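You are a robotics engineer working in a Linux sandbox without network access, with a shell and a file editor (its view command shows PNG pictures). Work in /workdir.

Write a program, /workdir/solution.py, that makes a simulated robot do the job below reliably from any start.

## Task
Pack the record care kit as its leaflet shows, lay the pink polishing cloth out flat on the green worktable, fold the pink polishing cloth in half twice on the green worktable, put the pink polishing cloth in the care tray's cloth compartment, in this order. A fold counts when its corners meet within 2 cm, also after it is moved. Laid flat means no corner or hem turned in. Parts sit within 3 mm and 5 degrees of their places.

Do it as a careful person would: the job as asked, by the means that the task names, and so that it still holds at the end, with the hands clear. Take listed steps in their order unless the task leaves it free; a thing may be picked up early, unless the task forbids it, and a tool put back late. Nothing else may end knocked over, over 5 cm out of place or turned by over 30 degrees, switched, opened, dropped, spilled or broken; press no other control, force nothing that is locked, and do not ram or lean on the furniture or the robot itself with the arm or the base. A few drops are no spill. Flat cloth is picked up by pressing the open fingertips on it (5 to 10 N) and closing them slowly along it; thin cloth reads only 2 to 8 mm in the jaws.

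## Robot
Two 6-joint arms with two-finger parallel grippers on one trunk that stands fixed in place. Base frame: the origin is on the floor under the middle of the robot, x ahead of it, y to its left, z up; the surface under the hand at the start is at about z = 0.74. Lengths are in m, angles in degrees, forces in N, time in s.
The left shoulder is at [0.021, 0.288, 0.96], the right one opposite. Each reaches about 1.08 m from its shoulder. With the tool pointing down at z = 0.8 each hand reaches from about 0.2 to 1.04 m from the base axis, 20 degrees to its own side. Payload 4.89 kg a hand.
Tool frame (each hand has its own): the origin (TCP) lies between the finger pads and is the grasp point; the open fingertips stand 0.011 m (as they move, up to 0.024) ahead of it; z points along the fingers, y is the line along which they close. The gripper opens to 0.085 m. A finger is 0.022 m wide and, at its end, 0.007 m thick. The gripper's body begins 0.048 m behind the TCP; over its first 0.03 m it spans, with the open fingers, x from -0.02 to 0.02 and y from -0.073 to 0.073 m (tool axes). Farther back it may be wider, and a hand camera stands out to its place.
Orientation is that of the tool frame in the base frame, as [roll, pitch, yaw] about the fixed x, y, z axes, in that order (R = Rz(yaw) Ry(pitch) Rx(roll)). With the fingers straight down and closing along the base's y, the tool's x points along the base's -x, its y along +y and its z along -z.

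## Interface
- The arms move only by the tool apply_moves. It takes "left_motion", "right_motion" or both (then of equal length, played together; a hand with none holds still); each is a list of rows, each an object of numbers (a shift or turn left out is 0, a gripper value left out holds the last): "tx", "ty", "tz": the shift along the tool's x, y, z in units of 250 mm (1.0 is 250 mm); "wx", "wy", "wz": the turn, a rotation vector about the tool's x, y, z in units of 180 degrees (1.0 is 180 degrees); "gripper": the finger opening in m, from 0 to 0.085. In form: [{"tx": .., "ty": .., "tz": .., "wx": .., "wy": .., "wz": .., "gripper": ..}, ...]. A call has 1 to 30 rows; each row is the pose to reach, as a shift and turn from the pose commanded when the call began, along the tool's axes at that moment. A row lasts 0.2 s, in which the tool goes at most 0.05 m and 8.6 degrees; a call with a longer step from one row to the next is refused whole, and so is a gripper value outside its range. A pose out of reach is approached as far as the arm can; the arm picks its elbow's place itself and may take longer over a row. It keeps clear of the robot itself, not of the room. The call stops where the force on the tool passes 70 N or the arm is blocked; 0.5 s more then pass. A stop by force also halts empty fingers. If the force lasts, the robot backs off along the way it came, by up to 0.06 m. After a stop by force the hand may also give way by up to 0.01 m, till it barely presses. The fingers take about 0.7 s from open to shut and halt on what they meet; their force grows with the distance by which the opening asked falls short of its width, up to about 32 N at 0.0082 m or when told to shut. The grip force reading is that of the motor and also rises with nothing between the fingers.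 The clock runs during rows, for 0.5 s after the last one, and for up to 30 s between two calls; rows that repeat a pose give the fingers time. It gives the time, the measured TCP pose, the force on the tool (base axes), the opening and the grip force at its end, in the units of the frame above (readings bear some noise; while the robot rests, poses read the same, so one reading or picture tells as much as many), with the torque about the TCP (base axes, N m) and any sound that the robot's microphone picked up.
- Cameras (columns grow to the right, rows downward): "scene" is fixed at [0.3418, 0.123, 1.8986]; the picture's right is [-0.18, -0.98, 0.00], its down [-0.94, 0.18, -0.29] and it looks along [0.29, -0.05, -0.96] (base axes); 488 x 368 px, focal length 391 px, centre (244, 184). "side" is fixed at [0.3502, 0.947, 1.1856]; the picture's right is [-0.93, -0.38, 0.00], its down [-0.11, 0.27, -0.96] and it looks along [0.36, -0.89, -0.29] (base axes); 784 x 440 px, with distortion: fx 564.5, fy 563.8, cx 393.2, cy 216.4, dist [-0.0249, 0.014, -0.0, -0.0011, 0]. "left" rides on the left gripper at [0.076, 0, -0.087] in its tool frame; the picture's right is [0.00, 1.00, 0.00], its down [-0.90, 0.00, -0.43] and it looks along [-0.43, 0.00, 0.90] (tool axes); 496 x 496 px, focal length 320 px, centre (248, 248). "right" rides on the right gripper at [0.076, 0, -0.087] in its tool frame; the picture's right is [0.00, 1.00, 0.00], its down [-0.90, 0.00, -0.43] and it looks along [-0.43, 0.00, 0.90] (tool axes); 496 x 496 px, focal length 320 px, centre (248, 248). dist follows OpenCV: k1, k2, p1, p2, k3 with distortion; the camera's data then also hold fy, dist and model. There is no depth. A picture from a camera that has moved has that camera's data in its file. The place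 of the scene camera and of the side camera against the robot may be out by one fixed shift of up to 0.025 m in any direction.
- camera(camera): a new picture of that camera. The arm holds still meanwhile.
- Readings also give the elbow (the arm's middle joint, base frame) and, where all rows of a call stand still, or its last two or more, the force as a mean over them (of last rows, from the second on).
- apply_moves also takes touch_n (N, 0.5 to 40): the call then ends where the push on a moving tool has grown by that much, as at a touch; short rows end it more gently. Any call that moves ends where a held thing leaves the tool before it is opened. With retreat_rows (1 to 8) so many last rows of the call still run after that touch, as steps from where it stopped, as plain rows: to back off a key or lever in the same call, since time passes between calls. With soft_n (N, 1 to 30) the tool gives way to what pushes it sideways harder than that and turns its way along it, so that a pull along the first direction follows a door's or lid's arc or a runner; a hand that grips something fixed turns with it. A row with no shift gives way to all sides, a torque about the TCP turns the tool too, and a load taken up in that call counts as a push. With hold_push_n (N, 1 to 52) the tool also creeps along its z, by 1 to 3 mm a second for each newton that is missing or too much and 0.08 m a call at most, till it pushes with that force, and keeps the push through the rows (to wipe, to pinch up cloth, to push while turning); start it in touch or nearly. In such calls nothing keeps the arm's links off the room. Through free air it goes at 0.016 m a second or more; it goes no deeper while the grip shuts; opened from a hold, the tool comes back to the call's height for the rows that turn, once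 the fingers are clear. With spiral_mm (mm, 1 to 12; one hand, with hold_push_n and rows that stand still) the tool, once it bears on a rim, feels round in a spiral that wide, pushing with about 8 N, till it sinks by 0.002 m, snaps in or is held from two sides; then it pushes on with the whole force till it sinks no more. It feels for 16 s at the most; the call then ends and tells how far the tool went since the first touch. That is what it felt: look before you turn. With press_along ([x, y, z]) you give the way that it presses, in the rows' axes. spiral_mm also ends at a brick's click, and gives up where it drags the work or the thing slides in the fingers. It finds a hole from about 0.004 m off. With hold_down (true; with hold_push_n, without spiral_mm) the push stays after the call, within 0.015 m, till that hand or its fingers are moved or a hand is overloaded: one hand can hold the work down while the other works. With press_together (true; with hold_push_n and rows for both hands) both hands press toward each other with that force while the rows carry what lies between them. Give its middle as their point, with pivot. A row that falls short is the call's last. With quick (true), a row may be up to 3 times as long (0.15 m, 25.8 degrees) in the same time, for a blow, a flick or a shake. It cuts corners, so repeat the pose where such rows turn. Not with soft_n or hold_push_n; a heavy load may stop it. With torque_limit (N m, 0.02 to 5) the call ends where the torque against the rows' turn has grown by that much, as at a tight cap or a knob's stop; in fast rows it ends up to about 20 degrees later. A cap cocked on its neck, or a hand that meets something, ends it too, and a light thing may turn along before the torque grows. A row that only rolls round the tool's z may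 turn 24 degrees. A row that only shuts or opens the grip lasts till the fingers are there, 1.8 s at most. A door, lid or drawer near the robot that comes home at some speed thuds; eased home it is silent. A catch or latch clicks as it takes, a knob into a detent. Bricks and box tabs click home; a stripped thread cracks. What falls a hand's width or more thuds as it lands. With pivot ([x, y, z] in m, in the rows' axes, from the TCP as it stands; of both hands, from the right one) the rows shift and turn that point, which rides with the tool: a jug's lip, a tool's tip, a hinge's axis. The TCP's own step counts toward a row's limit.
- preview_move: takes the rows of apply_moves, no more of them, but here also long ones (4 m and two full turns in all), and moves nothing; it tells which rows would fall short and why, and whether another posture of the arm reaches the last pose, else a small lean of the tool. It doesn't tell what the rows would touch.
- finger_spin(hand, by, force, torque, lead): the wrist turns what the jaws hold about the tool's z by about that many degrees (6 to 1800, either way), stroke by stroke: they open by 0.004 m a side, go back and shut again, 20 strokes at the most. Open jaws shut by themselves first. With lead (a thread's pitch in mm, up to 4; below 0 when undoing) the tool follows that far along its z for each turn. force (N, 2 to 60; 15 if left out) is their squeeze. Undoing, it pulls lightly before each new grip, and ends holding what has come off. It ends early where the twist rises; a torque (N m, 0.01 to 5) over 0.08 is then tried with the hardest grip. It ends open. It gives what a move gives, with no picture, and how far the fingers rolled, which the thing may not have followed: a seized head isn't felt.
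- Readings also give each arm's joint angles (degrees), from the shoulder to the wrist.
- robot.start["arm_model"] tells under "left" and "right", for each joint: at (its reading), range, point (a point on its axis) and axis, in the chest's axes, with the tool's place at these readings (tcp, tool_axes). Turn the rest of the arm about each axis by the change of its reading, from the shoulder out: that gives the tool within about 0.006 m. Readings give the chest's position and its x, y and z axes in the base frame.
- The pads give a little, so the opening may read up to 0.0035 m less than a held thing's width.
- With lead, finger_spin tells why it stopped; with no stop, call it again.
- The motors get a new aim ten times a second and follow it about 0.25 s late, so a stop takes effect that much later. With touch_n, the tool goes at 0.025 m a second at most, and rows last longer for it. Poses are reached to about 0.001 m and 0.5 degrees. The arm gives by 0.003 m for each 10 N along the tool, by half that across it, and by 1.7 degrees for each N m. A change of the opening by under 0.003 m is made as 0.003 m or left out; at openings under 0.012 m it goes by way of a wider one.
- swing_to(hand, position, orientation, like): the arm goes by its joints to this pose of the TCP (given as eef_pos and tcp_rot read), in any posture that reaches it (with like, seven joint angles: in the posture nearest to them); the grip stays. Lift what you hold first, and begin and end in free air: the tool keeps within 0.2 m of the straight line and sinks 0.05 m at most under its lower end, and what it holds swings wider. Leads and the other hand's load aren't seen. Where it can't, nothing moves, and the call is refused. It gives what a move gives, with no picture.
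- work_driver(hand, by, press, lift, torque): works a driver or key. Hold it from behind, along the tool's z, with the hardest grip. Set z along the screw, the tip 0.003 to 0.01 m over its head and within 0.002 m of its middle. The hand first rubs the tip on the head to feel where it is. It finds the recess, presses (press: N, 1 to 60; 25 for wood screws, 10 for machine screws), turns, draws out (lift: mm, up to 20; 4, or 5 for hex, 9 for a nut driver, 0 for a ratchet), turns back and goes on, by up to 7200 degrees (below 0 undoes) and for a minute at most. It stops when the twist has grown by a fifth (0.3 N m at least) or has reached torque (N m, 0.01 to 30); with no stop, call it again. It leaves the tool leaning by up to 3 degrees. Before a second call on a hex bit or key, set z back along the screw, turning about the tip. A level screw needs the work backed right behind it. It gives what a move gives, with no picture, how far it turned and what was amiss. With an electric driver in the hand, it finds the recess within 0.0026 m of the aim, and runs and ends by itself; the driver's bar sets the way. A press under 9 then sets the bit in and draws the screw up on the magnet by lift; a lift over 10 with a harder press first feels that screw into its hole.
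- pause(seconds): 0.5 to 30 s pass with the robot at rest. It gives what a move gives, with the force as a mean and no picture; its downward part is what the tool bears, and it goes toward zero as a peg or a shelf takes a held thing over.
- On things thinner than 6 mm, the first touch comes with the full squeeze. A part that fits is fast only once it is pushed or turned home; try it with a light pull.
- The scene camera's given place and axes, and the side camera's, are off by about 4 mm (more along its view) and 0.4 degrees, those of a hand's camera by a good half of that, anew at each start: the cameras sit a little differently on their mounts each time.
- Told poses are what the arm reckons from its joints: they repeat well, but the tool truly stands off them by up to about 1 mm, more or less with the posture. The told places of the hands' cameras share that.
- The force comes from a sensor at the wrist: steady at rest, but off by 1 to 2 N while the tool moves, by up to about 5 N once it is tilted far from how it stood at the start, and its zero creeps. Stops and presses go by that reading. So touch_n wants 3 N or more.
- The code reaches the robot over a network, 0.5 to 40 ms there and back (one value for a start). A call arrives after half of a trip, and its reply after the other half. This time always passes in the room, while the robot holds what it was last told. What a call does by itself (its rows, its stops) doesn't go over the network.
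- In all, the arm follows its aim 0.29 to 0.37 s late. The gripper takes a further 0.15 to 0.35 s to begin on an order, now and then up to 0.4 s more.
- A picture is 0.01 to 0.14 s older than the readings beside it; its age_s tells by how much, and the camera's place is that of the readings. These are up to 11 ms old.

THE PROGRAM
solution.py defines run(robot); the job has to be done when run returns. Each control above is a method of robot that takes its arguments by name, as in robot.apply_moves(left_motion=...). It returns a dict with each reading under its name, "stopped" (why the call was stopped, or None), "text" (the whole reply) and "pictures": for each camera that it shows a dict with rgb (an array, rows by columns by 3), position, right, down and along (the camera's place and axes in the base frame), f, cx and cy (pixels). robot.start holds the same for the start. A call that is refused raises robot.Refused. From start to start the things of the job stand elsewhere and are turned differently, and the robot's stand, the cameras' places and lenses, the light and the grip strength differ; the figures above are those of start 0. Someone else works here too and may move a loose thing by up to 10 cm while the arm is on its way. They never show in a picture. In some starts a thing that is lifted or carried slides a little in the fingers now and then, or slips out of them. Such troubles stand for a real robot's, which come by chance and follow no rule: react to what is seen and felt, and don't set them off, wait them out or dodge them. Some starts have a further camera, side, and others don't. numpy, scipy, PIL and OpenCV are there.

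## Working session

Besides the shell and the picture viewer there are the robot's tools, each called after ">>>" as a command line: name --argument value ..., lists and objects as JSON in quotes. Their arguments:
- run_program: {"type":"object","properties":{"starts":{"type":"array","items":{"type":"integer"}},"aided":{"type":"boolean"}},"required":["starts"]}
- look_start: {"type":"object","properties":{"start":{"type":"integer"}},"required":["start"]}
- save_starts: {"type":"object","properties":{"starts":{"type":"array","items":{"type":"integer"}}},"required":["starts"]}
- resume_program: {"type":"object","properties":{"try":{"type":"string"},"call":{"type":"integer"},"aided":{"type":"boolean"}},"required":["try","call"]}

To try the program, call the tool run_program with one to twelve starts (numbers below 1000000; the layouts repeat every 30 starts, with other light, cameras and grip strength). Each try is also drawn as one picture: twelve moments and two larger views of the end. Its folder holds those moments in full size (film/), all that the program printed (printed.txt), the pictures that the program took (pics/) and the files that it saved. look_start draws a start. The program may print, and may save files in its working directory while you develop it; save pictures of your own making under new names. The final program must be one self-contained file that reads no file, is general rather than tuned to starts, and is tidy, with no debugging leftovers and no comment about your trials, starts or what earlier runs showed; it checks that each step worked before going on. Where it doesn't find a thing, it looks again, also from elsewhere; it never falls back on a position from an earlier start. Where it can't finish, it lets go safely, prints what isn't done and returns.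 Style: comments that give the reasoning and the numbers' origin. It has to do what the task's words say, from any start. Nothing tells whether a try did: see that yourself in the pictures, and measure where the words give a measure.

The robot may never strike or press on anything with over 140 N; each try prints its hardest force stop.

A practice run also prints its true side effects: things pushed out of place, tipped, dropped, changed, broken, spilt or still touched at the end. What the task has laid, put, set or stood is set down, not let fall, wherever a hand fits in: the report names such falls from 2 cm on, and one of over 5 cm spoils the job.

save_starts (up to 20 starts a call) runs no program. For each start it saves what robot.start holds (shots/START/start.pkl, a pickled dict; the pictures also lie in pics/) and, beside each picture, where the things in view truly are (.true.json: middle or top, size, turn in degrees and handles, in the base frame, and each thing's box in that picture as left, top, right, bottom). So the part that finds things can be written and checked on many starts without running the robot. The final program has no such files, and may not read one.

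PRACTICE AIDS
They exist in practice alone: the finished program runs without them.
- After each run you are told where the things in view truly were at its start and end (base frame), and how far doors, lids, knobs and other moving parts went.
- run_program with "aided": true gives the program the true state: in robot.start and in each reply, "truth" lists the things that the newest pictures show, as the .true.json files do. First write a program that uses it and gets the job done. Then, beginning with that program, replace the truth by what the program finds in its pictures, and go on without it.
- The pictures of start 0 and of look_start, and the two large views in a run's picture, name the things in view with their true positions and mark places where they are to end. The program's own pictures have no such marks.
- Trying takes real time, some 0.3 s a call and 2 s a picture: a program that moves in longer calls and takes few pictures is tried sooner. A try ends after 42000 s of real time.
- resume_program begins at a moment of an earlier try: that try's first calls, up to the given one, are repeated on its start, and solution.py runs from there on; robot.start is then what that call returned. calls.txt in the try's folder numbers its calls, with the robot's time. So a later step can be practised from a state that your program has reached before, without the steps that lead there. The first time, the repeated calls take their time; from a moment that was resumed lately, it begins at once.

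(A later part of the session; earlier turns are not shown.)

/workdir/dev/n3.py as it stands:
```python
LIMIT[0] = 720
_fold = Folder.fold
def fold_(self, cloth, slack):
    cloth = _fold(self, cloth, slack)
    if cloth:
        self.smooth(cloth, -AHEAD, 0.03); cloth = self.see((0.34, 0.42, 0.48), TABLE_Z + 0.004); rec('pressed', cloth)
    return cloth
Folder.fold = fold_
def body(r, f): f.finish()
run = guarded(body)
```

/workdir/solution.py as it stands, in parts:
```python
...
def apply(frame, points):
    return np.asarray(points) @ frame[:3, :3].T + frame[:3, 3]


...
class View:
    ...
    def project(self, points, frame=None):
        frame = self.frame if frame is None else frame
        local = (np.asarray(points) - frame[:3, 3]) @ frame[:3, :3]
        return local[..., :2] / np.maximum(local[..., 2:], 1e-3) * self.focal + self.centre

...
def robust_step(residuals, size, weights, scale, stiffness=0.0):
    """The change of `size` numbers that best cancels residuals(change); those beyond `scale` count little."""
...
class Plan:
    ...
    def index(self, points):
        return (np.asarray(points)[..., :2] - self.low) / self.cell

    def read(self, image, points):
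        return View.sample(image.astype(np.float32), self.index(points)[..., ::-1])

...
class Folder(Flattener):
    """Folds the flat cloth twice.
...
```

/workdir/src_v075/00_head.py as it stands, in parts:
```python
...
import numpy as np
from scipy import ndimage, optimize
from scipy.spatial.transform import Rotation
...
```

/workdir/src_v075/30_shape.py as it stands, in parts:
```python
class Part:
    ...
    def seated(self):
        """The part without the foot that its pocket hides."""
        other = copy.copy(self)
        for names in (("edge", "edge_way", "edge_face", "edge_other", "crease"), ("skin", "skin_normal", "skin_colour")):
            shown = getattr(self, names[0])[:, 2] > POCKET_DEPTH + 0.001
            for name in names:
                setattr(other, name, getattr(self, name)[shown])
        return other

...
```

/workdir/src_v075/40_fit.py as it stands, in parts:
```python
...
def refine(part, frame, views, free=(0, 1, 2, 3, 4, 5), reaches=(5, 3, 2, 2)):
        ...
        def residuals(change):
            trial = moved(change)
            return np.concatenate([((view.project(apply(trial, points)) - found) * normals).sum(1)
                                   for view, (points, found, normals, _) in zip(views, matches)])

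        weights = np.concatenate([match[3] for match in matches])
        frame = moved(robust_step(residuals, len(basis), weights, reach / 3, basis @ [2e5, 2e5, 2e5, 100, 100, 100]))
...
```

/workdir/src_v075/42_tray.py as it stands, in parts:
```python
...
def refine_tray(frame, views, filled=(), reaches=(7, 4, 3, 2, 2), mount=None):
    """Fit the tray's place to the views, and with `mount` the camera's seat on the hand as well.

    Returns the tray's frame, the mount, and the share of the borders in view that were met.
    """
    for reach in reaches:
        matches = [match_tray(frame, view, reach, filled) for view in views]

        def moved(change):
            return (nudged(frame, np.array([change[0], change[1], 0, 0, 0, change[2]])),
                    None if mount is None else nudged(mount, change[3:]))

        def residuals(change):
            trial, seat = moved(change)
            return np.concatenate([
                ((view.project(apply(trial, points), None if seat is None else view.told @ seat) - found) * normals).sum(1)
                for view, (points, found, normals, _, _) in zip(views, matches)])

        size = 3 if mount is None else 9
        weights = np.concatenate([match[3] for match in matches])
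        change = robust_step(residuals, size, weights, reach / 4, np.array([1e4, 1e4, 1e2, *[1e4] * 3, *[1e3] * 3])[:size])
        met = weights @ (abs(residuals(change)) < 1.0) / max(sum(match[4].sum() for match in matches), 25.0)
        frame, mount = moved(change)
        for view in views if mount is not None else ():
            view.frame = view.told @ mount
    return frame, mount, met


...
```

```bash
cd /workdir && python - <<'EOF'
def sub(path, old, new):
    s = open(path).read(); assert s.count(old) == 1, (path, old[:60], s.count(old)); open(path, 'w').write(s.replace(old, new))
sub('src/30_shape.py', '''        for names in (("edge", "edge_way", "edge_face", "edge_other", "crease"), ("skin", "skin_normal", "skin_colour")):
''', '''        for names in (("edge", "edge_way", "edge_face", "edge_other", "crease"),
                      ("skin", "skin_normal", "skin_colour")):
''')
sub('src/42_tray.py', '''            return np.concatenate([
                ((view.project(apply(trial, points), None if seat is None else view.told @ seat) - found) * normals).sum(1)
                for view, (points, found, normals, _, _) in zip(views, matches)])
''', '''            eyes = [None if seat is None else view.told @ seat for view in views]
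            return np.concatenate([((view.project(apply(trial, points), eye) - found) * normals).sum(1)
                                   for view, eye, (points, found, normals, _, _) in zip(views, eyes, matches)])
''')
sub('src/42_tray.py', '''        change = robust_step(residuals, size, weights, reach / 4, np.array([1e4, 1e4, 1e2, *[1e4] * 3, *[1e3] * 3])[:size])
''', '''        stiffness = np.array([1e4, 1e4, 1e2, *[1e4] * 3, *[1e3] * 3])
        change = robust_step(residuals, size, weights, reach / 4, stiffness[:size])
''')
s = open('dev/n3.py').read(); a = s.index('_fold = Folder.fold'); b = s.index('def body'); open('dev/n3.py', 'w').write(s[:a] + s[b:])
EOF
dev/build.sh dev/c0.py dev/n1.py dev/n3.py && python dev/mock2.py 0 2>&1 | tail -3; cat src/*.py > solution.py; python -m pyflakes solution.py 2>&1 | head; awk 'length>120' solution.py | wc -l; wc -l solution.py; cat src/40_fit.py src/42_tray.py | sed -n 1,100p
```

```text
0 sim time 189 max stretch 0.949
min stretch 0.26 least hand distance 0.017
python3.13: No module named pyflakes
0
2513 solution.py
def step_size(steps):
    return np.linalg.norm(steps, axis=-1) / np.sqrt(3)


def match_edges(part, frame, view, reach):
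    """The part's edge points in that view, each with the step found for it, its normal and a weight."""
    points, ways = part.edges_from(apply(inverse(frame), view.eye))
    pixels, normals = view.normals(apply(frame, points), ways @ frame[:3, :3].T)
    found, weight = view.find_edges(pixels, normals, reach, step_size)
    return points, found, normals, weight


def refine(part, frame, views, free=(0, 1, 2, 3, 4, 5), reaches=(5, 3, 2, 2)):
    """Draw the part's edges onto those in the pictures; `free` picks among shifts and turns."""
    lift = pose(UP * part.height / 2)
    basis = np.eye(6)[list(free)]
    for reach in reaches:
        matches = [match_edges(part, frame, view, reach) for view in views]

        def moved(change):
            return nudged(frame @ lift, change @ basis) @ inverse(lift)

        def residuals(change):
            trial = moved(change)
            return np.concatenate([((view.project(apply(trial, points)) - found) * normals).sum(1)
                                   for view, (points, found, normals, _) in zip(views, matches)])

        weights = np.concatenate([match[3] for match in matches])
        frame = moved(robust_step(residuals, len(basis), weights, reach / 3, basis @ [2e5, 2e5, 2e5, 100, 100, 100]))
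    return frame


# ------------------------------------------------------------------------------------------------
# Finding the tray
# ------------------------------------------------------------------------------------------------

# The tray's two dark bays as (middle along it, size).
FOAM_BAY = (0.084, np.array([0.238, 0.178]))
CLOTH_BAY = (-0.122, np.array([0.166, 0.178]))
WORK_AREA = ((0.15, -0.75), (1.00, 0.80))       # what the two hands reach of the table


def tray_borders(eye, filled):
    """Points on the borders between light wood and dark foam that show from there, each with the way to the wood."""
    points, ways = [], []
    for x, size in (FOAM_BAY, CLOTH_BAY):
        ring, outward = outline(size, 0.006)
        points.append(np.insert(ring + [x, 0], 2, TRAY_TOP, axis=1))
        ways.append(np.insert(outward, 2, 0, axis=1))
    for part in (part for part in KIT if part not in filled):
        size, local_eye = part.size + POCKET_PLAY, apply(inverse(part.pocket), eye)
        ring, outward = (np.insert(values, 2, 0, axis=1) for values in outline(size, 0.005))
        # A pocket's wooden floor is bounded by its rim on the near side and by its wall's foot on the far side.
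        near = ((local_eye - ring) * outward).sum(1) > 0
        ring[:, 2], other = np.where(near, POCKET_DEPTH, 0), np.where(near, 0, POCKET_DEPTH)
        through = ring + (local_eye - ring) * ((other - ring[:, 2]) / (local_eye[2] - ring[:, 2]))[:, None]
        shown = outside(size, through) < 1e-4
        points.append(apply(part.pocket, ring[shown]))
        ways.append(-outward[shown] @ part.pocket[:3, :3].T)
    return np.vstack(points), np.vstack(ways)


def match_tray(frame, view, reach, filled):
    """Like match_edges, for the tray's borders; it also tells which of them are in sight."""
    points, ways = tray_borders(apply(inverse(frame), view.eye), filled)
    pixels, normals = view.normals(apply(frame, points), np.cross(UP, ways) @ frame[:3, :3].T)
    normals *= np.sign(((view.project(apply(frame, points + 0.001 * ways)) - pixels) * normals).sum(1))[:, None]
    found, weight = view.find_edges(pixels, normals, reach, lambda steps: steps @ [0.8, 0.0, -0.5])
    return points, found, normals, weight, view.sees(pixels)


def refine_tray(frame, views, filled=(), reaches=(7, 4, 3, 2, 2), mount=None):
    """Fit the tray's place to the views, and with `mount` the camera's seat on the hand as well.

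    Returns the tray's frame, the mount, and the share of the borders in view that were met.
    """
    for reach in reaches:
        matches = [match_tray(frame, view, reach, filled) for view in views]

        def moved(change):
            return (nudged(frame, np.array([change[0], change[1], 0, 0, 0, change[2]])),
                    None if mount is None else nudged(mount, change[3:]))

        def residuals(change):
            trial, seat = moved(change)
            eyes = [None if seat is None else view.told @ seat for view in views]
            return np.concatenate([((view.project(apply(trial, points), eye) - found) * normals).sum(1)
                                   for view, eye, (points, found, normals, _, _) in zip(views, eyes, matches)])

        size = 3 if mount is None else 9
        weights = np.concatenate([match[3] for match in matches])
        stiffness = np.array([1e4, 1e4, 1e2, *[1e4] * 3, *[1e3] * 3])
        change = robust_step(residuals, size, weights, reach / 4, stiffness[:size])
        met = weights @ (abs(residuals(change)) < 1.0) / max(sum(match[4].sum() for match in matches), 25.0)
        frame, mount = moved(change)
        for view in views if mount is not None else ():
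            view.frame = view.told @ mount
    return frame, mount, met
```

```bash
cd /workdir && cat > dev/lint.py <<'EOF'
import ast, builtins, re, symtable, sys
src = open('/workdir/solution.py').read(); tree = ast.parse(src); top = symtable.symtable(src, 's', 'exec')
defined = {s.get_name() for s in top.get_symbols() if s.is_assigned() or s.is_imported() or s.is_namespace()}
def walk(t):
    for s in t.get_symbols():
        if s.is_global() and s.is_referenced() and s.get_name() not in defined and not hasattr(builtins, s.get_name()): print('undefined', s.get_name(), 'in', t.get_name())
    for c in t.get_children(): walk(c)
walk(top)
names = defined | {n.name for n in ast.walk(tree) if isinstance(n, ast.FunctionDef)} | {n.attr for n in ast.walk(tree) if isinstance(n, ast.Attribute) and isinstance(n.ctx, ast.Store)}
used = {n.id for n in ast.walk(tree) if isinstance(n, ast.Name) and isinstance(n.ctx, ast.Load)} | {n.attr for n in ast.walk(tree) if isinstance(n, ast.Attribute) and isinstance(n.ctx, ast.Load)}
print('unused', sorted(n for n in names - used if not n.startswith('__') and n != 'run'))
EOF
python dev/lint.py; cp solution.py dev/clean_076.py
```

```text
unused ['optimize']
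```

```bash
cd /workdir && grep -n "optimize" src/*.py dev/shim.py dev/trace.py dev/c0.py dev/n1.py dev/n3.py; sed -i 's/from scipy import ndimage, optimize/from scipy import ndimage/' src/00_head.py; cat src/*.py > solution.py; python dev/lint.py; cp solution.py dev/clean_076.py; python -c "import runpy; runpy.run_path('solution.py')"; tail -5 solution.py
```

```text
src/00_head.py:12:from scipy import ndimage, optimize
unused []
        packer.pack_all()
        print("The kit is packed, and the cloth lies folded twice in its compartment.")
    except (GiveUp, robot.Refused) as trouble:
        print(f"Stopped, because {trouble}. Not done: {'; '.join(undone)}.")
    stand_clear(packer, folder)
```

>>> run_program --starts '[1021,1022,1023,1024,1025,1026,1027,1028,1029,1031,1032,1033]'

```text
start 1021: the program ran to its end; ended at 889 s after 533 calls; force stops 0; side effects: none; picture: runs/076_start1021/film.png
truly, at the start (base frame, m): record care tray middle [0.677, -0.2, 0.761], turned -90.0 degrees; blue cleaner bottle middle [0.556, 0.121, 0.788], turned 67.0 degrees; orange cleaner bottle middle [0.53, -0.385, 0.776], turned -93.0 degrees; yellow stylus brush middle [0.53, -0.082, 0.774], turned -90.0 degrees; silver record weight middle [0.446, -0.027, 0.768], turned 152.0 degrees; black stylus scale middle [0.465, -0.365, 0.76], turned -84.0 degrees; walnut record brush middle [0.461, -0.23, 0.765], turned -104.0 degrees; green bubble level middle [0.478, -0.118, 0.76], turned -64.0 degrees; brass spindle adapter middle [0.53, -0.31, 0.765], turned -88.0 degrees; red stylus box middle [0.53, -0.148, 0.762], turned -85.0 degrees; purple stylus gel pot middle [0.533, -0.232, 0.762], turned -95.0 degrees; pink polishing cloth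 middle [0.75, 0.341, 0.758], its own corners [[0.761, 0.466, 0.76], [0.75, 0.364, 0.741], [0.83, 0.269, 0.741], [0.659, 0.336, 0.741]], 32% lying open; green worktable top [0.72, -0.18, 0.74], turned -90.0 degrees; care tray's cloth compartment top [0.677, -0.079, 0.755], turned -90.0 degrees; beige work board middle [0.605, -0.2, 0.744], turned -90.0 degrees
truly, at the end (base frame, m): record care tray middle [0.677, -0.2, 0.761], turned -90.0 degrees; blue cleaner bottle middle [0.735, -0.255, 0.802], turned 85.0 degrees; orange cleaner bottle middle [0.735, -0.317, 0.782], turned -107.0 degrees; yellow stylus brush middle [0.734, -0.375, 0.78], turned -136.0 degrees; silver record weight middle [0.675, -0.264, 0.774], turned 153.0 degrees; black stylus scale middle [0.677, -0.36, 0.766], turned -90.0 degrees; walnut record brush middle [0.615, -0.287, 0.771], turned 90.0 degrees; green bubble level middle [0.614, -0.38, 0.766], turned -154.0 degrees; brass spindle adapter middle [0.735, -0.195, 0.771], turned 4.0 degrees; red stylus box middle [0.675, -0.193, 0.768], turned 180.0 degrees; purple stylus gel pot middle [0.617, -0.194, 0.768], turned 12.0 degrees; pink polishing cloth middle [0.678, -0.074, 0.76], its own corners [[0.623, -0.006, 0.769], [0.626, -0.021, 0.767], [0.615, -0.018, 0.757], [0.633, -0.018, 0.767]], 27% lying open; green worktable top [0.72, -0.18, 0.74], turned -90.0 degrees; care tray's cloth compartment top [0.677, -0.079, 0.755], turned -90.0 degrees; beige work board middle [0.605, -0.2, 0.744], turned -90.0 degrees
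The kit is packed, and the cloth lies folded twice in its compartment.

start 1022: the program ran to its end; ended at 432 s after 292 calls; force stops 0; side effects: none; picture: runs/076_start1022/film.png
truly, at the start (base frame, m): record care tray middle [0.727, -0.15, 0.761], turned -90.0 degrees; blue cleaner bottle middle [0.641, 0.119, 0.788], turned 103.0 degrees; orange cleaner bottle middle [0.569, -0.325, 0.776], turned 74.0 degrees; yellow stylus brush middle [0.58, -0.032, 0.774], turned -90.0 degrees; silver record weight middle [0.499, 0.165, 0.759], turned -108.0 degrees; black stylus scale middle [0.515, -0.315, 0.76], turned -84.0 degrees; walnut record brush middle [0.515, -0.19, 0.765], turned -94.0 degrees; green bubble level middle [0.49, -0.017, 0.76], turned -22.0 degrees; brass spindle adapter middle [0.58, -0.26, 0.765], turned -88.0 degrees; red stylus box middle [0.597, -0.105, 0.762], turned -64.0 degrees; purple stylus gel pot middle [0.589, -0.175, 0.762], turned -104.0 degrees; pink polishing cloth middle [0.798, 0.383, 0.759], its own corners [[0.817, 0.486, 0.741], [0.821, 0.393, 0.741], [0.855, 0.279, 0.741], [0.72, 0.408, 0.741]], 30% lying open; green worktable top [0.77, -0.13, 0.74], turned -90.0 degrees; care tray's cloth compartment top [0.727, -0.029, 0.755], turned -90.0 degrees; beige work board middle [0.655, -0.15, 0.744], turned -90.0 degrees
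truly, at the end (base frame, m): record care tray middle [0.727, -0.15, 0.761], turned -90.0 degrees; blue cleaner bottle middle [0.785, -0.204, 0.802], turned 121.0 degrees; orange cleaner bottle middle [0.786, -0.267, 0.782], turned 64.0 degrees; yellow stylus brush middle [0.785, -0.324, 0.78], turned -137.0 degrees; silver record weight middle [0.725, -0.214, 0.774], turned -105.0 degrees; black stylus scale middle [0.727, -0.309, 0.766], turned -90.0 degrees; walnut record brush middle [0.665, -0.235, 0.772], turned 90.0 degrees; green bubble level middle [0.665, -0.33, 0.766], turned -109.0 degrees; brass spindle adapter middle [0.785, -0.145, 0.771], turned 1.0 degrees; red stylus box middle [0.725, -0.143, 0.768], turned 0.0 degrees; purple stylus gel pot middle [0.667, -0.145, 0.768], turned -25.0 degrees; pink polishing cloth middle [0.725, -0.02, 0.759], its own corners [[0.662, 0.042, 0.762], [0.665, 0.044, 0.761], [0.666, 0.041, 0.757], [0.665, 0.034, 0.756]], 27% lying open; green worktable top [0.77, -0.13, 0.74], turned -90.0 degrees; care tray's cloth compartment top [0.727, -0.029, 0.755], turned -90.0 degrees; beige work board middle [0.655, -0.15, 0.744], turned -90.0 degrees
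The kit is packed, and the cloth lies folded twice in its compartment.

start 1023: the program ran to its end; ended at 426 s after 292 calls; force stops 0; side effects: none; picture: runs/076_start1023/film.png
truly, at the start (base frame, m): record care tray middle [0.677, -0.15, 0.761], turned -90.0 degrees; blue cleaner bottle middle [0.611, 0.14, 0.788], turned 47.0 degrees; orange cleaner bottle middle [0.53, -0.335, 0.776], turned -93.0 degrees; yellow stylus brush middle [0.53, -0.068, 0.774], turned -18.0 degrees; silver record weight middle [0.502, 0.06, 0.768], turned 12.0 degrees; black stylus scale middle [0.461, -0.39, 0.757], turned 47.0 degrees; walnut record brush middle [0.465, -0.19, 0.765], turned -94.0 degrees; green bubble level middle [0.489, -0.051, 0.76], turned -180.0 degrees; brass spindle adapter middle [0.529, -0.281, 0.765], turned -137.0 degrees; red stylus box middle [0.527, -0.126, 0.762], turned 167.0 degrees; purple stylus gel pot middle [0.533, -0.182, 0.762], turned -95.0 degrees; pink polishing cloth middle [0.741, 0.424, 0.757], its own corners [[0.738, 0.529, 0.741], [0.739, 0.445, 0.741], [0.821, 0.36, 0.741], [0.644, 0.418, 0.741]], 32% lying open; green worktable top [0.72, -0.13, 0.74], turned -90.0 degrees; care tray's cloth compartment top [0.677, -0.029, 0.755], turned -90.0 degrees; beige work board middle [0.605, -0.15, 0.744], turned -90.0 degrees
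truly, at the end (base frame, m): record care tray middle [0.677, -0.15, 0.761], turned -90.0 degrees; blue cleaner bottle middle [0.736, -0.204, 0.802], turned 60.0 degrees; orange cleaner bottle middle [0.735, -0.267, 0.782], turned -68.0 degrees; yellow stylus brush middle [0.734, -0.325, 0.78], turned -64.0 degrees; silver record weight middle [0.675, -0.215, 0.774], turned 7.0 degrees; black stylus scale middle [0.677, -0.309, 0.766], turned -90.0 degrees; walnut record brush middle [0.616, -0.237, 0.771], turned 90.0 degrees; green bubble level middle [0.615, -0.33, 0.766], turned 93.0 degrees; brass spindle adapter middle [0.735, -0.145, 0.771], turned -46.0 degrees; red stylus box middle [0.675, -0.143, 0.768], turned 0.0 degrees; purple stylus gel pot middle [0.617, -0.145, 0.768], turned -30.0 degrees; pink polishing cloth middle [0.675, -0.021, 0.759], its own corners [[0.615, 0.042, 0.765], [0.616, 0.044, 0.761], [0.616, 0.041, 0.756], [0.614, 0.035, 0.756]], 28% lying open; green worktable top [0.72, -0.13, 0.74], turned -90.0 degrees; care tray's cloth compartment top [0.677, -0.029, 0.755], turned -90.0 degrees; beige work board middle [0.605, -0.15, 0.744], turned -90.0 degrees
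The kit is packed, and the cloth lies folded twice in its compartment.

start 1024: the program ran to its end; ended at 487 s after 326 calls; force stops 0; side effects: none; picture: runs/076_start1024/film.png
truly, at the start (base frame, m): record care tray middle [0.577, -0.1, 0.761], turned -90.0 degrees; blue cleaner bottle middle [0.485, 0.237, 0.788], turned -55.0 degrees; orange cleaner bottle middle [0.413, -0.261, 0.776], turned 101.0 degrees; yellow stylus brush middle [0.451, 0.046, 0.774], turned -112.0 degrees; silver record weight middle [0.374, 0.078, 0.768], turned -70.0 degrees; black stylus scale middle [0.377, -0.341, 0.756], turned 30.0 degrees; walnut record brush middle [0.365, -0.14, 0.765], turned -94.0 degrees; green bubble level middle [0.363, 0.001, 0.76], turned 169.0 degrees; brass spindle adapter middle [0.43, -0.21, 0.765], turned -88.0 degrees; red stylus box middle [0.436, 0.002, 0.762], turned -5.0 degrees; purple stylus gel pot middle [0.433, -0.132, 0.762], turned -95.0 degrees; pink polishing cloth middle [0.644, 0.416, 0.759], its own corners [[0.619, 0.539, 0.753], [0.625, 0.436, 0.741], [0.741, 0.332, 0.741], [0.545, 0.4, 0.741]], 36% lying open; green worktable top [0.62, -0.08, 0.74], turned -90.0 degrees; care tray's cloth compartment top [0.577, 0.021, 0.755], turned -90.0 degrees; care kit leaflet middle [0.995, 0.37, 0.975], turned -90.0 degrees; beige work board middle [0.505, -0.1, 0.744], turned -90.0 degrees
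truly, at the end (base frame, m): record care tray middle [0.577, -0.1, 0.761], turned -90.0 degrees; blue cleaner bottle middle [0.636, -0.154, 0.802], turned -38.0 degrees; orange cleaner bottle middle [0.635, -0.217, 0.782], turned 61.0 degrees; yellow stylus brush middle [0.634, -0.274, 0.78], turned -154.0 degrees; silver record weight middle [0.575, -0.165, 0.774], turned -76.0 degrees; black stylus scale middle [0.577, -0.26, 0.766], turned -90.0 degrees; walnut record brush middle [0.515, -0.187, 0.771], turned 90.0 degrees; green bubble level middle [0.515, -0.28, 0.766], turned 72.0 degrees; brass spindle adapter middle [0.635, -0.095, 0.771], turned 2.0 degrees; red stylus box middle [0.574, -0.093, 0.768], turned 0.0 degrees; purple stylus gel pot middle [0.516, -0.095, 0.768], turned 4.0 degrees; pink polishing cloth middle [0.575, 0.031, 0.759], its own corners [[0.514, 0.091, 0.768], [0.517, 0.097, 0.761], [0.518, 0.094, 0.758], [0.518, 0.088, 0.756]], 28% lying open; green worktable top [0.62, -0.08, 0.74], turned -90.0 degrees; care tray's cloth compartment top [0.577, 0.021, 0.755], turned -90.0 degrees; beige work board middle [0.505, -0.1, 0.744], turned -90.0 degrees
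The kit is packed, and the cloth lies folded twice in its compartment.

start 1025: the program ran to its end; ended at 605 s after 395 calls; force stops 0; side effects: none; picture: runs/076_start1025/film.png
truly, at the start (base frame, m): record care tray middle [0.577, -0.15, 0.761], turned -90.0 degrees; blue cleaner bottle middle [0.45, 0.159, 0.788], turned -166.0 degrees; orange cleaner bottle middle [0.43, -0.335, 0.776], turned -93.0 degrees; yellow stylus brush middle [0.456, -0.012, 0.774], turned -178.0 degrees; silver record weight middle [0.316, -0.002, 0.765], turned 1.0 degrees; black stylus scale middle [0.356, -0.36, 0.76], turned -13.0 degrees; walnut record brush middle [0.365, -0.19, 0.765], turned -94.0 degrees; green bubble level middle [0.39, -0.098, 0.76], turned -35.0 degrees; brass spindle adapter middle [0.43, -0.26, 0.765], turned -88.0 degrees; red stylus box middle [0.448, -0.098, 0.762], turned -121.0 degrees; purple stylus gel pot middle [0.433, -0.182, 0.762], turned -95.0 degrees; pink polishing cloth middle [0.65, 0.363, 0.757], its own corners [[0.63, 0.474, 0.741], [0.673, 0.396, 0.741], [0.744, 0.309, 0.741], [0.552, 0.339, 0.741]], 32% lying open; green worktable top [0.62, -0.13, 0.74], turned -90.0 degrees; care tray's cloth compartment top [0.577, -0.029, 0.755], turned -90.0 degrees; beige work board middle [0.505, -0.15, 0.744], turned -90.0 degrees; care kit leaflet middle [0.999, 0.277, 0.975], turned -89.0 degrees
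truly, at the end (base frame, m): record care tray middle [0.577, -0.15, 0.761], turned -90.0 degrees; blue cleaner bottle middle [0.635, -0.205, 0.802], turned -155.0 degrees; orange cleaner bottle middle [0.635, -0.267, 0.782], turned -105.0 degrees; yellow stylus brush middle [0.634, -0.326, 0.78], turned 142.0 degrees; silver record weight middle [0.575, -0.215, 0.774], turned -4.0 degrees; black stylus scale middle [0.577, -0.31, 0.766], turned -90.0 degrees; walnut record brush middle [0.516, -0.235, 0.772], turned 89.0 degrees; green bubble level middle [0.515, -0.33, 0.766], turned -130.0 degrees; brass spindle adapter middle [0.635, -0.145, 0.771], turned 5.0 degrees; red stylus box middle [0.575, -0.142, 0.768], turned 0.0 degrees; purple stylus gel pot middle [0.518, -0.145, 0.768], turned 12.0 degrees; pink polishing cloth middle [0.575, -0.019, 0.759], its own corners [[0.517, 0.04, 0.762], [0.518, 0.046, 0.76], [0.515, 0.042, 0.759], [0.516, 0.035, 0.756]], 27% lying open; green worktable top [0.62, -0.13, 0.74], turned -90.0 degrees; care tray's cloth compartment top [0.577, -0.029, 0.755], turned -90.0 degrees; beige work board middle [0.505, -0.15, 0.744], turned -90.0 degrees
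The kit is packed, and the cloth lies folded twice in its compartment.

start 1026: the program ran to its end; ended at 466 s after 316 calls; force stops 0; side effects: none; picture: runs/076_start1026/film.png
truly, at the start (base frame, m): record care tray middle [0.527, -0.2, 0.761], turned -90.0 degrees; blue cleaner bottle middle [0.425, 0.087, 0.788], turned -117.0 degrees; orange cleaner bottle middle [0.399, -0.375, 0.776], turned 25.0 degrees; yellow stylus brush middle [0.393, -0.072, 0.774], turned 57.0 degrees; silver record weight middle [0.288, -0.02, 0.768], turned -77.0 degrees; black stylus scale middle [0.307, -0.431, 0.758], turned 145.0 degrees; walnut record brush middle [0.315, -0.24, 0.765], turned -94.0 degrees; green bubble level middle [0.319, -0.142, 0.76], turned -110.0 degrees; brass spindle adapter middle [0.38, -0.31, 0.765], turned -88.0 degrees; red stylus box middle [0.38, -0.148, 0.762], turned -85.0 degrees; purple stylus gel pot middle [0.383, -0.232, 0.762], turned -95.0 degrees; pink polishing cloth middle [0.646, 0.368, 0.757], its own corners [[0.667, 0.485, 0.741], [0.661, 0.384, 0.741], [0.722, 0.296, 0.741], [0.547, 0.36, 0.741]], 33% lying open; green worktable top [0.57, -0.18, 0.74], turned -90.0 degrees; care tray's cloth compartment top [0.527, -0.079, 0.755], turned -90.0 degrees; beige work board middle [0.455, -0.2, 0.744], turned -90.0 degrees; care kit leaflet middle [0.95, 0.257, 0.975], turned -91.0 degrees
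truly, at the end (base frame, m): record care tray middle [0.526, -0.199, 0.761], turned -90.0 degrees; blue cleaner bottle middle [0.585, -0.254, 0.802], turned -102.0 degrees; orange cleaner bottle middle [0.585, -0.316, 0.782], turned 13.0 degrees; yellow stylus brush middle [0.584, -0.373, 0.78], turned 13.0 degrees; silver record weight middle [0.524, -0.264, 0.774], turned -83.0 degrees; black stylus scale middle [0.528, -0.358, 0.766], turned -90.0 degrees; walnut record brush middle [0.464, -0.285, 0.772], turned 90.0 degrees; green bubble level middle [0.465, -0.378, 0.766], turned 159.0 degrees; brass spindle adapter middle [0.584, -0.193, 0.771], turned -1.0 degrees; red stylus box middle [0.524, -0.192, 0.768], turned 0.0 degrees; purple stylus gel pot middle [0.468, -0.194, 0.768], turned -37.0 degrees; pink polishing cloth middle [0.53, -0.072, 0.76], its own corners [[0.47, -0.011, 0.756], [0.481, -0.022, 0.762], [0.476, -0.001, 0.762], [0.472, -0.005, 0.757]], 27% lying open; green worktable top [0.57, -0.18, 0.74], turned -90.0 degrees; care tray's cloth compartment top [0.526, -0.078, 0.755], turned -90.0 degrees; beige work board middle [0.455, -0.2, 0.744], turned -90.0 degrees
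The kit is packed, and the cloth lies folded twice in its compartment.

start 1027: the program ran to its end; ended at 417 s after 281 calls; force stops 0; side effects: none; picture: runs/076_start1027/film.png
truly, at the start (base frame, m): record care tray middle [0.677, -0.1, 0.761], turned -90.0 degrees; blue cleaner bottle middle [0.518, 0.159, 0.788], turned -105.0 degrees; orange cleaner bottle middle [0.525, -0.298, 0.776], turned -48.0 degrees; yellow stylus brush middle [0.53, 0.018, 0.774], turned -90.0 degrees; silver record weight middle [0.432, 0.099, 0.768], turned -173.0 degrees; black stylus scale middle [0.465, -0.265, 0.76], turned -84.0 degrees; walnut record brush middle [0.465, -0.14, 0.765], turned -94.0 degrees; green bubble level middle [0.421, -0.02, 0.757], turned 103.0 degrees; brass spindle adapter middle [0.538, -0.235, 0.765], turned -179.0 degrees; red stylus box middle [0.53, -0.048, 0.762], turned -85.0 degrees; purple stylus gel pot middle [0.528, -0.117, 0.762], turned 1.0 degrees; pink polishing cloth middle [0.834, 0.44, 0.758], its own corners [[0.802, 0.539, 0.741], [0.857, 0.484, 0.741], [0.927, 0.426, 0.741], [0.761, 0.377, 0.741]], 28% lying open; green worktable top [0.72, -0.08, 0.74], turned -90.0 degrees; care tray's cloth compartment top [0.677, 0.021, 0.755], turned -90.0 degrees; beige work board middle [0.605, -0.1, 0.744], turned -90.0 degrees; care kit leaflet middle [1.098, 0.332, 0.975], turned -87.0 degrees
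truly, at the end (base frame, m): record care tray middle [0.677, -0.1, 0.761], turned -90.0 degrees; blue cleaner bottle middle [0.735, -0.155, 0.802], turned -90.0 degrees; orange cleaner bottle middle [0.735, -0.218, 0.782], turned -61.0 degrees; yellow stylus brush middle [0.735, -0.275, 0.78], turned -138.0 degrees; silver record weight middle [0.675, -0.165, 0.774], turned -166.0 degrees; black stylus scale middle [0.676, -0.26, 0.766], turned -90.0 degrees; walnut record brush middle [0.616, -0.185, 0.772], turned 90.0 degrees; green bubble level middle [0.615, -0.28, 0.766], turned 17.0 degrees; brass spindle adapter middle [0.735, -0.096, 0.771], turned -91.0 degrees; red stylus box middle [0.675, -0.093, 0.768], turned 0.0 degrees; purple stylus gel pot middle [0.617, -0.095, 0.768], turned 104.0 degrees; pink polishing cloth middle [0.676, 0.03, 0.759], its own corners [[0.614, 0.092, 0.766], [0.619, 0.093, 0.766], [0.617, 0.09, 0.757], [0.615, 0.084, 0.756]], 27% lying open; green worktable top [0.72, -0.08, 0.74], turned -90.0 degrees; care tray's cloth compartment top [0.677, 0.021, 0.755], turned -90.0 degrees; beige work board middle [0.605, -0.1, 0.744], turned -90.0 degrees
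The kit is packed, and the cloth lies folded twice in its compartment.

start 1028: the program ran to its end; ended at 1501 s after 797 calls; force stops 0; side effects: none; picture: runs/076_start1028/film.png
truly, at the start (base frame, m): record care tray middle [0.577, -0.2, 0.761], turned -90.0 degrees; blue cleaner bottle middle [0.428, 0.098, 0.758], turned -180.0 degrees; orange cleaner bottle middle [0.43, -0.385, 0.776], turned -93.0 degrees; yellow stylus brush middle [0.43, -0.082, 0.774], turned -90.0 degrees; silver record weight middle [0.322, -0.013, 0.766], turned 14.0 degrees; black stylus scale middle [0.359, -0.427, 0.758], turned -156.0 degrees; walnut record brush middle [0.365, -0.24, 0.765], turned -94.0 degrees; green bubble level middle [0.32, -0.086, 0.756], turned -101.0 degrees; brass spindle adapter middle [0.43, -0.31, 0.765], turned -88.0 degrees; red stylus box middle [0.42, -0.128, 0.762], turned -131.0 degrees; purple stylus gel pot middle [0.433, -0.232, 0.762], turned -95.0 degrees; pink polishing cloth middle [0.675, 0.321, 0.756], its own corners [[0.704, 0.432, 0.742], [0.715, 0.345, 0.744], [0.736, 0.227, 0.741], [0.58, 0.34, 0.741]], 33% lying open; green worktable top [0.62, -0.18, 0.74], turned -90.0 degrees; care tray's cloth compartment top [0.577, -0.079, 0.755], turned -90.0 degrees; beige work board middle [0.505, -0.2, 0.744], turned -90.0 degrees
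truly, at the end (base frame, m): record care tray middle [0.576, -0.195, 0.761], turned -90.0 degrees; blue cleaner bottle middle [0.634, -0.25, 0.802], turned 69.0 degrees; orange cleaner bottle middle [0.633, -0.313, 0.782], turned -107.0 degrees; yellow stylus brush middle [0.632, -0.369, 0.78], turned -137.0 degrees; silver record weight middle [0.574, -0.26, 0.774], turned 14.0 degrees; black stylus scale middle [0.575, -0.354, 0.766], turned -90.0 degrees; walnut record brush middle [0.513, -0.28, 0.771], turned 90.0 degrees; green bubble level middle [0.513, -0.374, 0.766], turned 165.0 degrees; brass spindle adapter middle [0.634, -0.19, 0.771], turned 0.0 degrees; red stylus box middle [0.57, -0.188, 0.773], turned 0.0 degrees; purple stylus gel pot middle [0.516, -0.189, 0.768], turned 11.0 degrees; pink polishing cloth middle [0.571, 0.229, 0.742], its own corners [[0.697, 0.1, 0.745], [0.452, 0.104, 0.746], [0.443, 0.357, 0.741], [0.688, 0.354, 0.741]], 99% lying open; green worktable top [0.62, -0.18, 0.74], turned -90.0 degrees; care tray's cloth compartment top [0.577, -0.074, 0.755], turned -90.0 degrees; beige work board middle [0.505, -0.2, 0.744], turned -90.0 degrees; care kit leaflet middle [1.008, 0.258, 0.975], turned -90.0 degrees
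Stopped, because the cloth could not be laid flat. Not done: laying the cloth flat, folding it and stowing it.

start 1029: the program ran to its end; ended at 1324 s after 748 calls; force stops 0; side effects: none; picture: runs/076_start1029/film.png
truly, at the start (base frame, m): record care tray middle [0.577, -0.25, 0.761], turned -90.0 degrees; blue cleaner bottle middle [0.423, -0.055, 0.796], turned 121.0 degrees; orange cleaner bottle middle [0.431, -0.419, 0.776], turned -133.0 degrees; yellow stylus brush middle [0.43, -0.132, 0.774], turned -90.0 degrees; silver record weight middle [0.4, 0.058, 0.759], turned 44.0 degrees; black stylus scale middle [0.38, -0.484, 0.757], turned 29.0 degrees; walnut record brush middle [0.365, -0.29, 0.765], turned -94.0 degrees; green bubble level middle [0.385, -0.143, 0.76], turned 99.0 degrees; brass spindle adapter middle [0.43, -0.36, 0.765], turned -88.0 degrees; red stylus box middle [0.43, -0.198, 0.762], turned -85.0 degrees; purple stylus gel pot middle [0.433, -0.282, 0.762], turned -95.0 degrees; pink polishing cloth middle [0.631, 0.319, 0.759], its own corners [[0.598, 0.409, 0.741], [0.633, 0.339, 0.741], [0.733, 0.284, 0.741], [0.546, 0.272, 0.741]], 31% lying open; green worktable top [0.62, -0.23, 0.74], turned -90.0 degrees; care tray's cloth compartment top [0.577, -0.129, 0.755], turned -90.0 degrees; beige work board middle [0.505, -0.25, 0.744], turned -90.0 degrees; box leaflet middle [0.995, -0.68, 0.975], turned -90.0 degrees
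truly, at the end (base frame, m): record care tray middle [0.577, -0.25, 0.761], turned -90.0 degrees; blue cleaner bottle middle [0.634, -0.305, 0.802], turned 132.0 degrees; orange cleaner bottle middle [0.634, -0.367, 0.782], turned -149.0 degrees; yellow stylus brush middle [0.634, -0.426, 0.78], turned -104.0 degrees; silver record weight middle [0.575, -0.315, 0.774], turned 37.0 degrees; black stylus scale middle [0.576, -0.41, 0.766], turned -90.0 degrees; walnut record brush middle [0.515, -0.337, 0.771], turned 90.0 degrees; green bubble level middle [0.515, -0.43, 0.766], turned 9.0 degrees; brass spindle adapter middle [0.635, -0.246, 0.771], turned 0.0 degrees; red stylus box middle [0.574, -0.244, 0.768], turned 0.0 degrees; purple stylus gel pot middle [0.516, -0.245, 0.768], turned 7.0 degrees; pink polishing cloth middle [0.65, 0.143, 0.742], its own corners [[0.78, 0.265, 0.741], [0.77, 0.018, 0.741], [0.524, 0.022, 0.749], [0.537, 0.265, 0.744]], 99% lying open; green worktable top [0.62, -0.23, 0.74], turned -90.0 degrees; care tray's cloth compartment top [0.577, -0.129, 0.755], turned -90.0 degrees; care kit leaflet middle [0.998, 0.191, 0.975], turned -88.0 degrees; beige work board middle [0.505, -0.25, 0.744], turned -90.0 degrees
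Stopped, because the cloth could not be laid flat. Not done: laying the cloth flat, folding it and stowing it.

start 1031: the program ran to its end; ended at 482 s after 315 calls; force stops 0; side effects: none; picture: runs/076_start1031/film.png
truly, at the start (base frame, m): record care tray middle [0.577, -0.25, 0.761], turned -90.0 degrees; blue cleaner bottle middle [0.436, -0.035, 0.796], turned -85.0 degrees; orange cleaner bottle middle [0.43, -0.435, 0.776], turned -93.0 degrees; yellow stylus brush middle [0.423, -0.119, 0.774], turned -46.0 degrees; silver record weight middle [0.347, -0.067, 0.768], turned -121.0 degrees; black stylus scale middle [0.378, -0.516, 0.751], turned -52.0 degrees; walnut record brush middle [0.365, -0.29, 0.765], turned -94.0 degrees; green bubble level middle [0.375, -0.145, 0.76], turned 12.0 degrees; brass spindle adapter middle [0.446, -0.362, 0.765], turned -82.0 degrees; red stylus box middle [0.43, -0.198, 0.762], turned -85.0 degrees; purple stylus gel pot middle [0.433, -0.282, 0.762], turned -95.0 degrees; pink polishing cloth middle [0.63, 0.333, 0.758], its own corners [[0.693, 0.438, 0.741], [0.646, 0.349, 0.741], [0.704, 0.257, 0.741], [0.524, 0.327, 0.741]], 35% lying open; green worktable top [0.62, -0.23, 0.74], turned -90.0 degrees; care tray's cloth compartment top [0.577, -0.129, 0.755], turned -90.0 degrees; beige work board middle [0.505, -0.25, 0.744], turned -90.0 degrees
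truly, at the end (base frame, m): record care tray middle [0.577, -0.25, 0.761], turned -90.0 degrees; blue cleaner bottle middle [0.635, -0.305, 0.802], turned -68.0 degrees; orange cleaner bottle middle [0.635, -0.368, 0.782], turned -105.0 degrees; yellow stylus brush middle [0.635, -0.425, 0.78], turned -91.0 degrees; silver record weight middle [0.575, -0.315, 0.774], turned -127.0 degrees; black stylus scale middle [0.577, -0.409, 0.766], turned -90.0 degrees; walnut record brush middle [0.516, -0.335, 0.772], turned 90.0 degrees; green bubble level middle [0.514, -0.43, 0.766], turned -82.0 degrees; brass spindle adapter middle [0.635, -0.245, 0.771], turned 8.0 degrees; red stylus box middle [0.575, -0.243, 0.768], turned 0.0 degrees; purple stylus gel pot middle [0.517, -0.245, 0.768], turned 6.0 degrees; pink polishing cloth middle [0.581, -0.122, 0.759], its own corners [[0.524, -0.061, 0.756], [0.529, -0.068, 0.762], [0.528, -0.051, 0.759], [0.528, -0.053, 0.756]], 27% lying open; green worktable top [0.62, -0.23, 0.74], turned -90.0 degrees; care tray's cloth compartment top [0.577, -0.129, 0.755], turned -90.0 degrees; beige work board middle [0.505, -0.25, 0.744], turned -90.0 degrees
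The kit is packed, and the cloth lies folded twice in its compartment.

start 1032: the program ran to its end; ended at 905 s after 586 calls; force stops 0; side effects: none; picture: runs/076_start1032/film.png
truly, at the start (base frame, m): record care tray middle [0.534, -0.21, 0.761], turned 95.0 degrees; blue cleaner bottle middle [0.466, 0.149, 0.788], turned -174.0 degrees; orange cleaner bottle middle [0.38, -0.335, 0.776], turned -93.0 degrees; yellow stylus brush middle [0.366, -0.007, 0.774], turned -1.0 degrees; silver record weight middle [0.306, 0.046, 0.768], turned -168.0 degrees; black stylus scale middle [0.315, -0.315, 0.76], turned -84.0 degrees; walnut record brush middle [0.315, -0.19, 0.765], turned -94.0 degrees; green bubble level middle [0.289, -0.069, 0.76], turned 53.0 degrees; brass spindle adapter middle [0.38, -0.26, 0.765], turned -88.0 degrees; red stylus box middle [0.38, -0.098, 0.762], turned -85.0 degrees; purple stylus gel pot middle [0.383, -0.182, 0.762], turned -95.0 degrees; pink polishing cloth middle [0.549, 0.414, 0.759], its own corners [[0.546, 0.527, 0.743], [0.581, 0.445, 0.741], [0.633, 0.349, 0.741], [0.474, 0.373, 0.741]], 30% lying open; green worktable top [0.57, -0.13, 0.74], turned -90.0 degrees; care tray's cloth compartment top [0.544, -0.33, 0.755], turned 95.0 degrees; beige work board middle [0.455, -0.15, 0.744], turned -90.0 degrees; care kit leaflet middle [0.956, 0.309, 0.975], turned -90.0 degrees
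truly, at the end (base frame, m): record care tray middle [0.534, -0.21, 0.761], turned 95.0 degrees; blue cleaner bottle middle [0.472, -0.16, 0.802], turned 40.0 degrees; orange cleaner bottle middle [0.467, -0.098, 0.782], turned 64.0 degrees; yellow stylus brush middle [0.462, -0.041, 0.78], turned 108.0 degrees; silver record weight middle [0.531, -0.145, 0.774], turned 176.0 degrees; black stylus scale middle [0.522, -0.051, 0.766], turned 95.0 degrees; walnut record brush middle [0.59, -0.118, 0.771], turned 95.0 degrees; green bubble level middle [0.581, -0.026, 0.766], turned 151.0 degrees; brass spindle adapter middle [0.477, -0.22, 0.771], turned -170.0 degrees; red stylus box middle [0.536, -0.217, 0.768], turned -176.0 degrees; purple stylus gel pot middle [0.594, -0.21, 0.768], turned -138.0 degrees; pink polishing cloth middle [0.549, -0.328, 0.759], its own corners [[0.587, -0.248, 0.759], [0.61, -0.27, 0.773], [0.612, -0.272, 0.76], [0.606, -0.274, 0.758]], 29% lying open; care tray's cloth compartment top [0.544, -0.33, 0.755], turned 95.0 degrees; beige work board middle [0.455, -0.15, 0.744], turned -90.0 degrees
Stopped, because the cloth could not be laid flat. Not done: laying the cloth flat, folding it and stowing it.

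start 1033: the program ran to its end; ended at 1257 s after 750 calls; force stops 0; side effects: none; picture: runs/076_start1033/film.png
truly, at the start (base frame, m): record care tray middle [0.627, -0.25, 0.761], turned -90.0 degrees; blue cleaner bottle middle [0.515, 0.021, 0.788], turned 137.0 degrees; orange cleaner bottle middle [0.491, -0.442, 0.776], turned -176.0 degrees; yellow stylus brush middle [0.48, -0.132, 0.774], turned -90.0 degrees; silver record weight middle [0.389, -0.107, 0.768], turned 170.0 degrees; black stylus scale middle [0.408, -0.485, 0.756], turned 180.0 degrees; walnut record brush middle [0.415, -0.29, 0.765], turned -94.0 degrees; green bubble level middle [0.392, -0.18, 0.76], turned 19.0 degrees; brass spindle adapter middle [0.48, -0.36, 0.765], turned -88.0 degrees; red stylus box middle [0.493, -0.195, 0.762], turned -111.0 degrees; purple stylus gel pot middle [0.487, -0.292, 0.762], turned 122.0 degrees; pink polishing cloth middle [0.679, 0.285, 0.757], its own corners [[0.685, 0.403, 0.741], [0.703, 0.303, 0.741], [0.764, 0.22, 0.741], [0.58, 0.271, 0.741]], 33% lying open; green worktable top [0.67, -0.23, 0.74], turned -90.0 degrees; care tray's cloth compartment top [0.627, -0.129, 0.755], turned -90.0 degrees; beige work board middle [0.555, -0.25, 0.744], turned -90.0 degrees
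truly, at the end (base frame, m): record care tray middle [0.628, -0.25, 0.761], turned -90.0 degrees; blue cleaner bottle middle [0.686, -0.305, 0.802], turned 145.0 degrees; orange cleaner bottle middle [0.687, -0.366, 0.782], turned 174.0 degrees; yellow stylus brush middle [0.686, -0.424, 0.78], turned -137.0 degrees; silver record weight middle [0.626, -0.315, 0.774], turned 169.0 degrees; black stylus scale middle [0.629, -0.41, 0.766], turned -90.0 degrees; walnut record brush middle [0.565, -0.336, 0.771], turned 90.0 degrees; green bubble level middle [0.567, -0.43, 0.766], turned -73.0 degrees; brass spindle adapter middle [0.685, -0.245, 0.771], turned -1.0 degrees; red stylus box middle [0.625, -0.243, 0.768], turned 0.0 degrees; purple stylus gel pot middle [0.568, -0.245, 0.768], turned -138.0 degrees; pink polishing cloth middle [0.661, 0.143, 0.742], its own corners [[0.537, 0.275, 0.742], [0.791, 0.263, 0.744], [0.784, 0.011, 0.746], [0.561, 0.067, 0.741]], 96% lying open; green worktable top [0.67, -0.23, 0.74], turned -90.0 degrees; care tray's cloth compartment top [0.627, -0.129, 0.755], turned -90.0 degrees; care kit leaflet middle [1.048, 0.2, 0.975], turned -91.0 degrees; beige work board middle [0.555, -0.25, 0.744], turned -90.0 degrees
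Stopped, because the cloth could not be laid flat. Not done: laying the cloth flat, folding it and stowing it.
```

```bash
cd /workdir; ls runs/076_start1029 runs/076_start1029/pics | head -20; ls runs/076_start1029/pics | wc -l; head -5 runs/076_start1029/calls.txt; cat runs/076_start1029/pics/$(ls runs/076_start1029/pics | grep json | tail -1); cat dev/lib.py; cat dev/util.py
```

```text
runs/076_start1029:
calls.txt
film
film.png
pics
printed.txt
solution.py

runs/076_start1029/pics:
000_left.json
000_left.png
000_right.json
000_right.png
000_scene.json
000_scene.png
000_side.json
000_side.png
003_right.json
003_right.png
006_right.json
210
1 2.4 s apply_moves
2 3.5 s apply_moves
3 3.5 s camera
4 5.2 s apply_moves
5 5.3 s camera
{"position": [0.5852, 0.1599, 1.1382], "right": [0.9053, -0.4246, 0.0005], "down": [-0.413, -0.8805, 0.2329], "along": [-0.0985, -0.2111, -0.9725], "f": 319.5, "cx": 248.0, "cy": 248.0, "age_s": 0.031}import sys,glob; sys.path.insert(0,'/workdir/dev')
from util import *
for f in sorted(glob.glob('/workdir/src/*.py')): exec(compile(open(f).read(),f,'exec'))
np.set_printoptions(precision=3,suppress=True,linewidth=200)
TN=dict(zip([p.name for p in KIT],['green bubble level','walnut record brush','purple stylus gel pot','black stylus scale','silver record weight','red stylus box','yellow stylus brush','orange cleaner bottle','blue cleaner bottle','brass spindle adapter']))
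def true_pose(part,t): return pose(np.array(t['centre'])-UP*part.height/2,spin(UP,t['yaw']))
def overlay(V,part,T,size=240,pad=1.25,draw=True):
    c=V.project(part.middle(T)); r=pad*np.hypot(part.radius,part.height/2)*V.focal/max((part.middle(T)-V.eye)@V.frame[:3,2],.05); s=size/2/r
    im=cv2.warpAffine(V.rgb,np.array([[s,0,size/2-s*c[0]],[0,s,size/2-s*c[1]]]),(size,size),flags=cv2.INTER_CUBIC).clip(0,255).astype('u1')
    if draw:
        for p in (V.project(apply(T,part.edges_from(apply(inverse(T),V.eye))[0]))-c)*s+size/2: cv2.circle(im,(int(round(p[0]*4)),int(round(p[1]*4))),3,(0,255,255),-1,cv2.LINE_AA,2)
    return im
def run_views(run):
    try: mount=pickle.load(open(f'/workdir/runs/{run}/mount.pkl','rb'))
    except Exception: mount={h:np.eye(4) for h in HANDS}
    out=[]
    for n,d in enumerate(views(run)):
        if d['camera'] not in HANDS: out.append(None); continue
        V=View(d['pic'],mount[d['camera']],d['last'][d['camera']+'_finger_gap']); V.d=d; V.tag=d['tag']; V.n=n+1; out.append(V)
    return out
def true_tray(V):
    t=V.d['all']['record care tray']; return pose([*t['centre'][:2],0],spin(UP,t['yaw']))
def recal(run):
    vs=run_views(run); T,m,met=refine_tray(true_tray(vs[0]),vs[:6],mount=np.eye(4),reaches=(7,5,4,3,2,2))
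    for V in vs:
        if V is not None and V.d['camera']=='right': V.frame=V.told@m
    return [V for V in vs if V is not None],T,m
def state(V):
    "true tray, packed parts and the frames of the loose ones"
    T=true_tray(V); packed=[]; loose={}
    for p in KIT:
        q=V.d['all'].get(TN[p.name])
        if q and dist(p.middle(T@p.pocket),q['centre'])<0.004: packed.append(p)
        elif q: loose[p]=true_pose(p,q)
    return T,packed,loose
def masked(V,frames):
    o=copy.copy(V); o.clear=V.clear.copy()
    for p,f in frames.items(): o.hide(apply(f,p.edge))
    return o
import pickle,glob,sys,numpy as np,cv2
def load(f):
    d=pickle.load(open(f,'rb')); d['pic']['rgb']=cv2.imdecode(d['pic']['rgb'],1); return d
def views(run): return [load(f) for f in sorted(glob.glob(f'/workdir/runs/{run}/v*.pkl'))]
def sheet(ims,cols,path='/tmp/m.png',scale=1.0,labels=None):
    h=max(i.shape[0] for i in ims); w=max(i.shape[1] for i in ims); rows=-(-len(ims)//cols)
    out=np.zeros((rows*h,cols*w,3),'u1')
    for k,i in enumerate(ims):
        i=np.ascontiguousarray(i if i.ndim==3 else np.dstack([i]*3)).astype('u1').copy()
        if labels: cv2.putText(i,str(labels[k]),(3,13),0,.45,(255,255,0),1)
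        out[k//cols*h:k//cols*h+i.shape[0],k%cols*w:k%cols*w+i.shape[1]]=i
    if scale!=1: out=cv2.resize(out,None,fx=scale,fy=scale,interpolation=cv2.INTER_AREA if scale<1 else cv2.INTER_CUBIC)
    cv2.imwrite(path,out[...,::-1])
```

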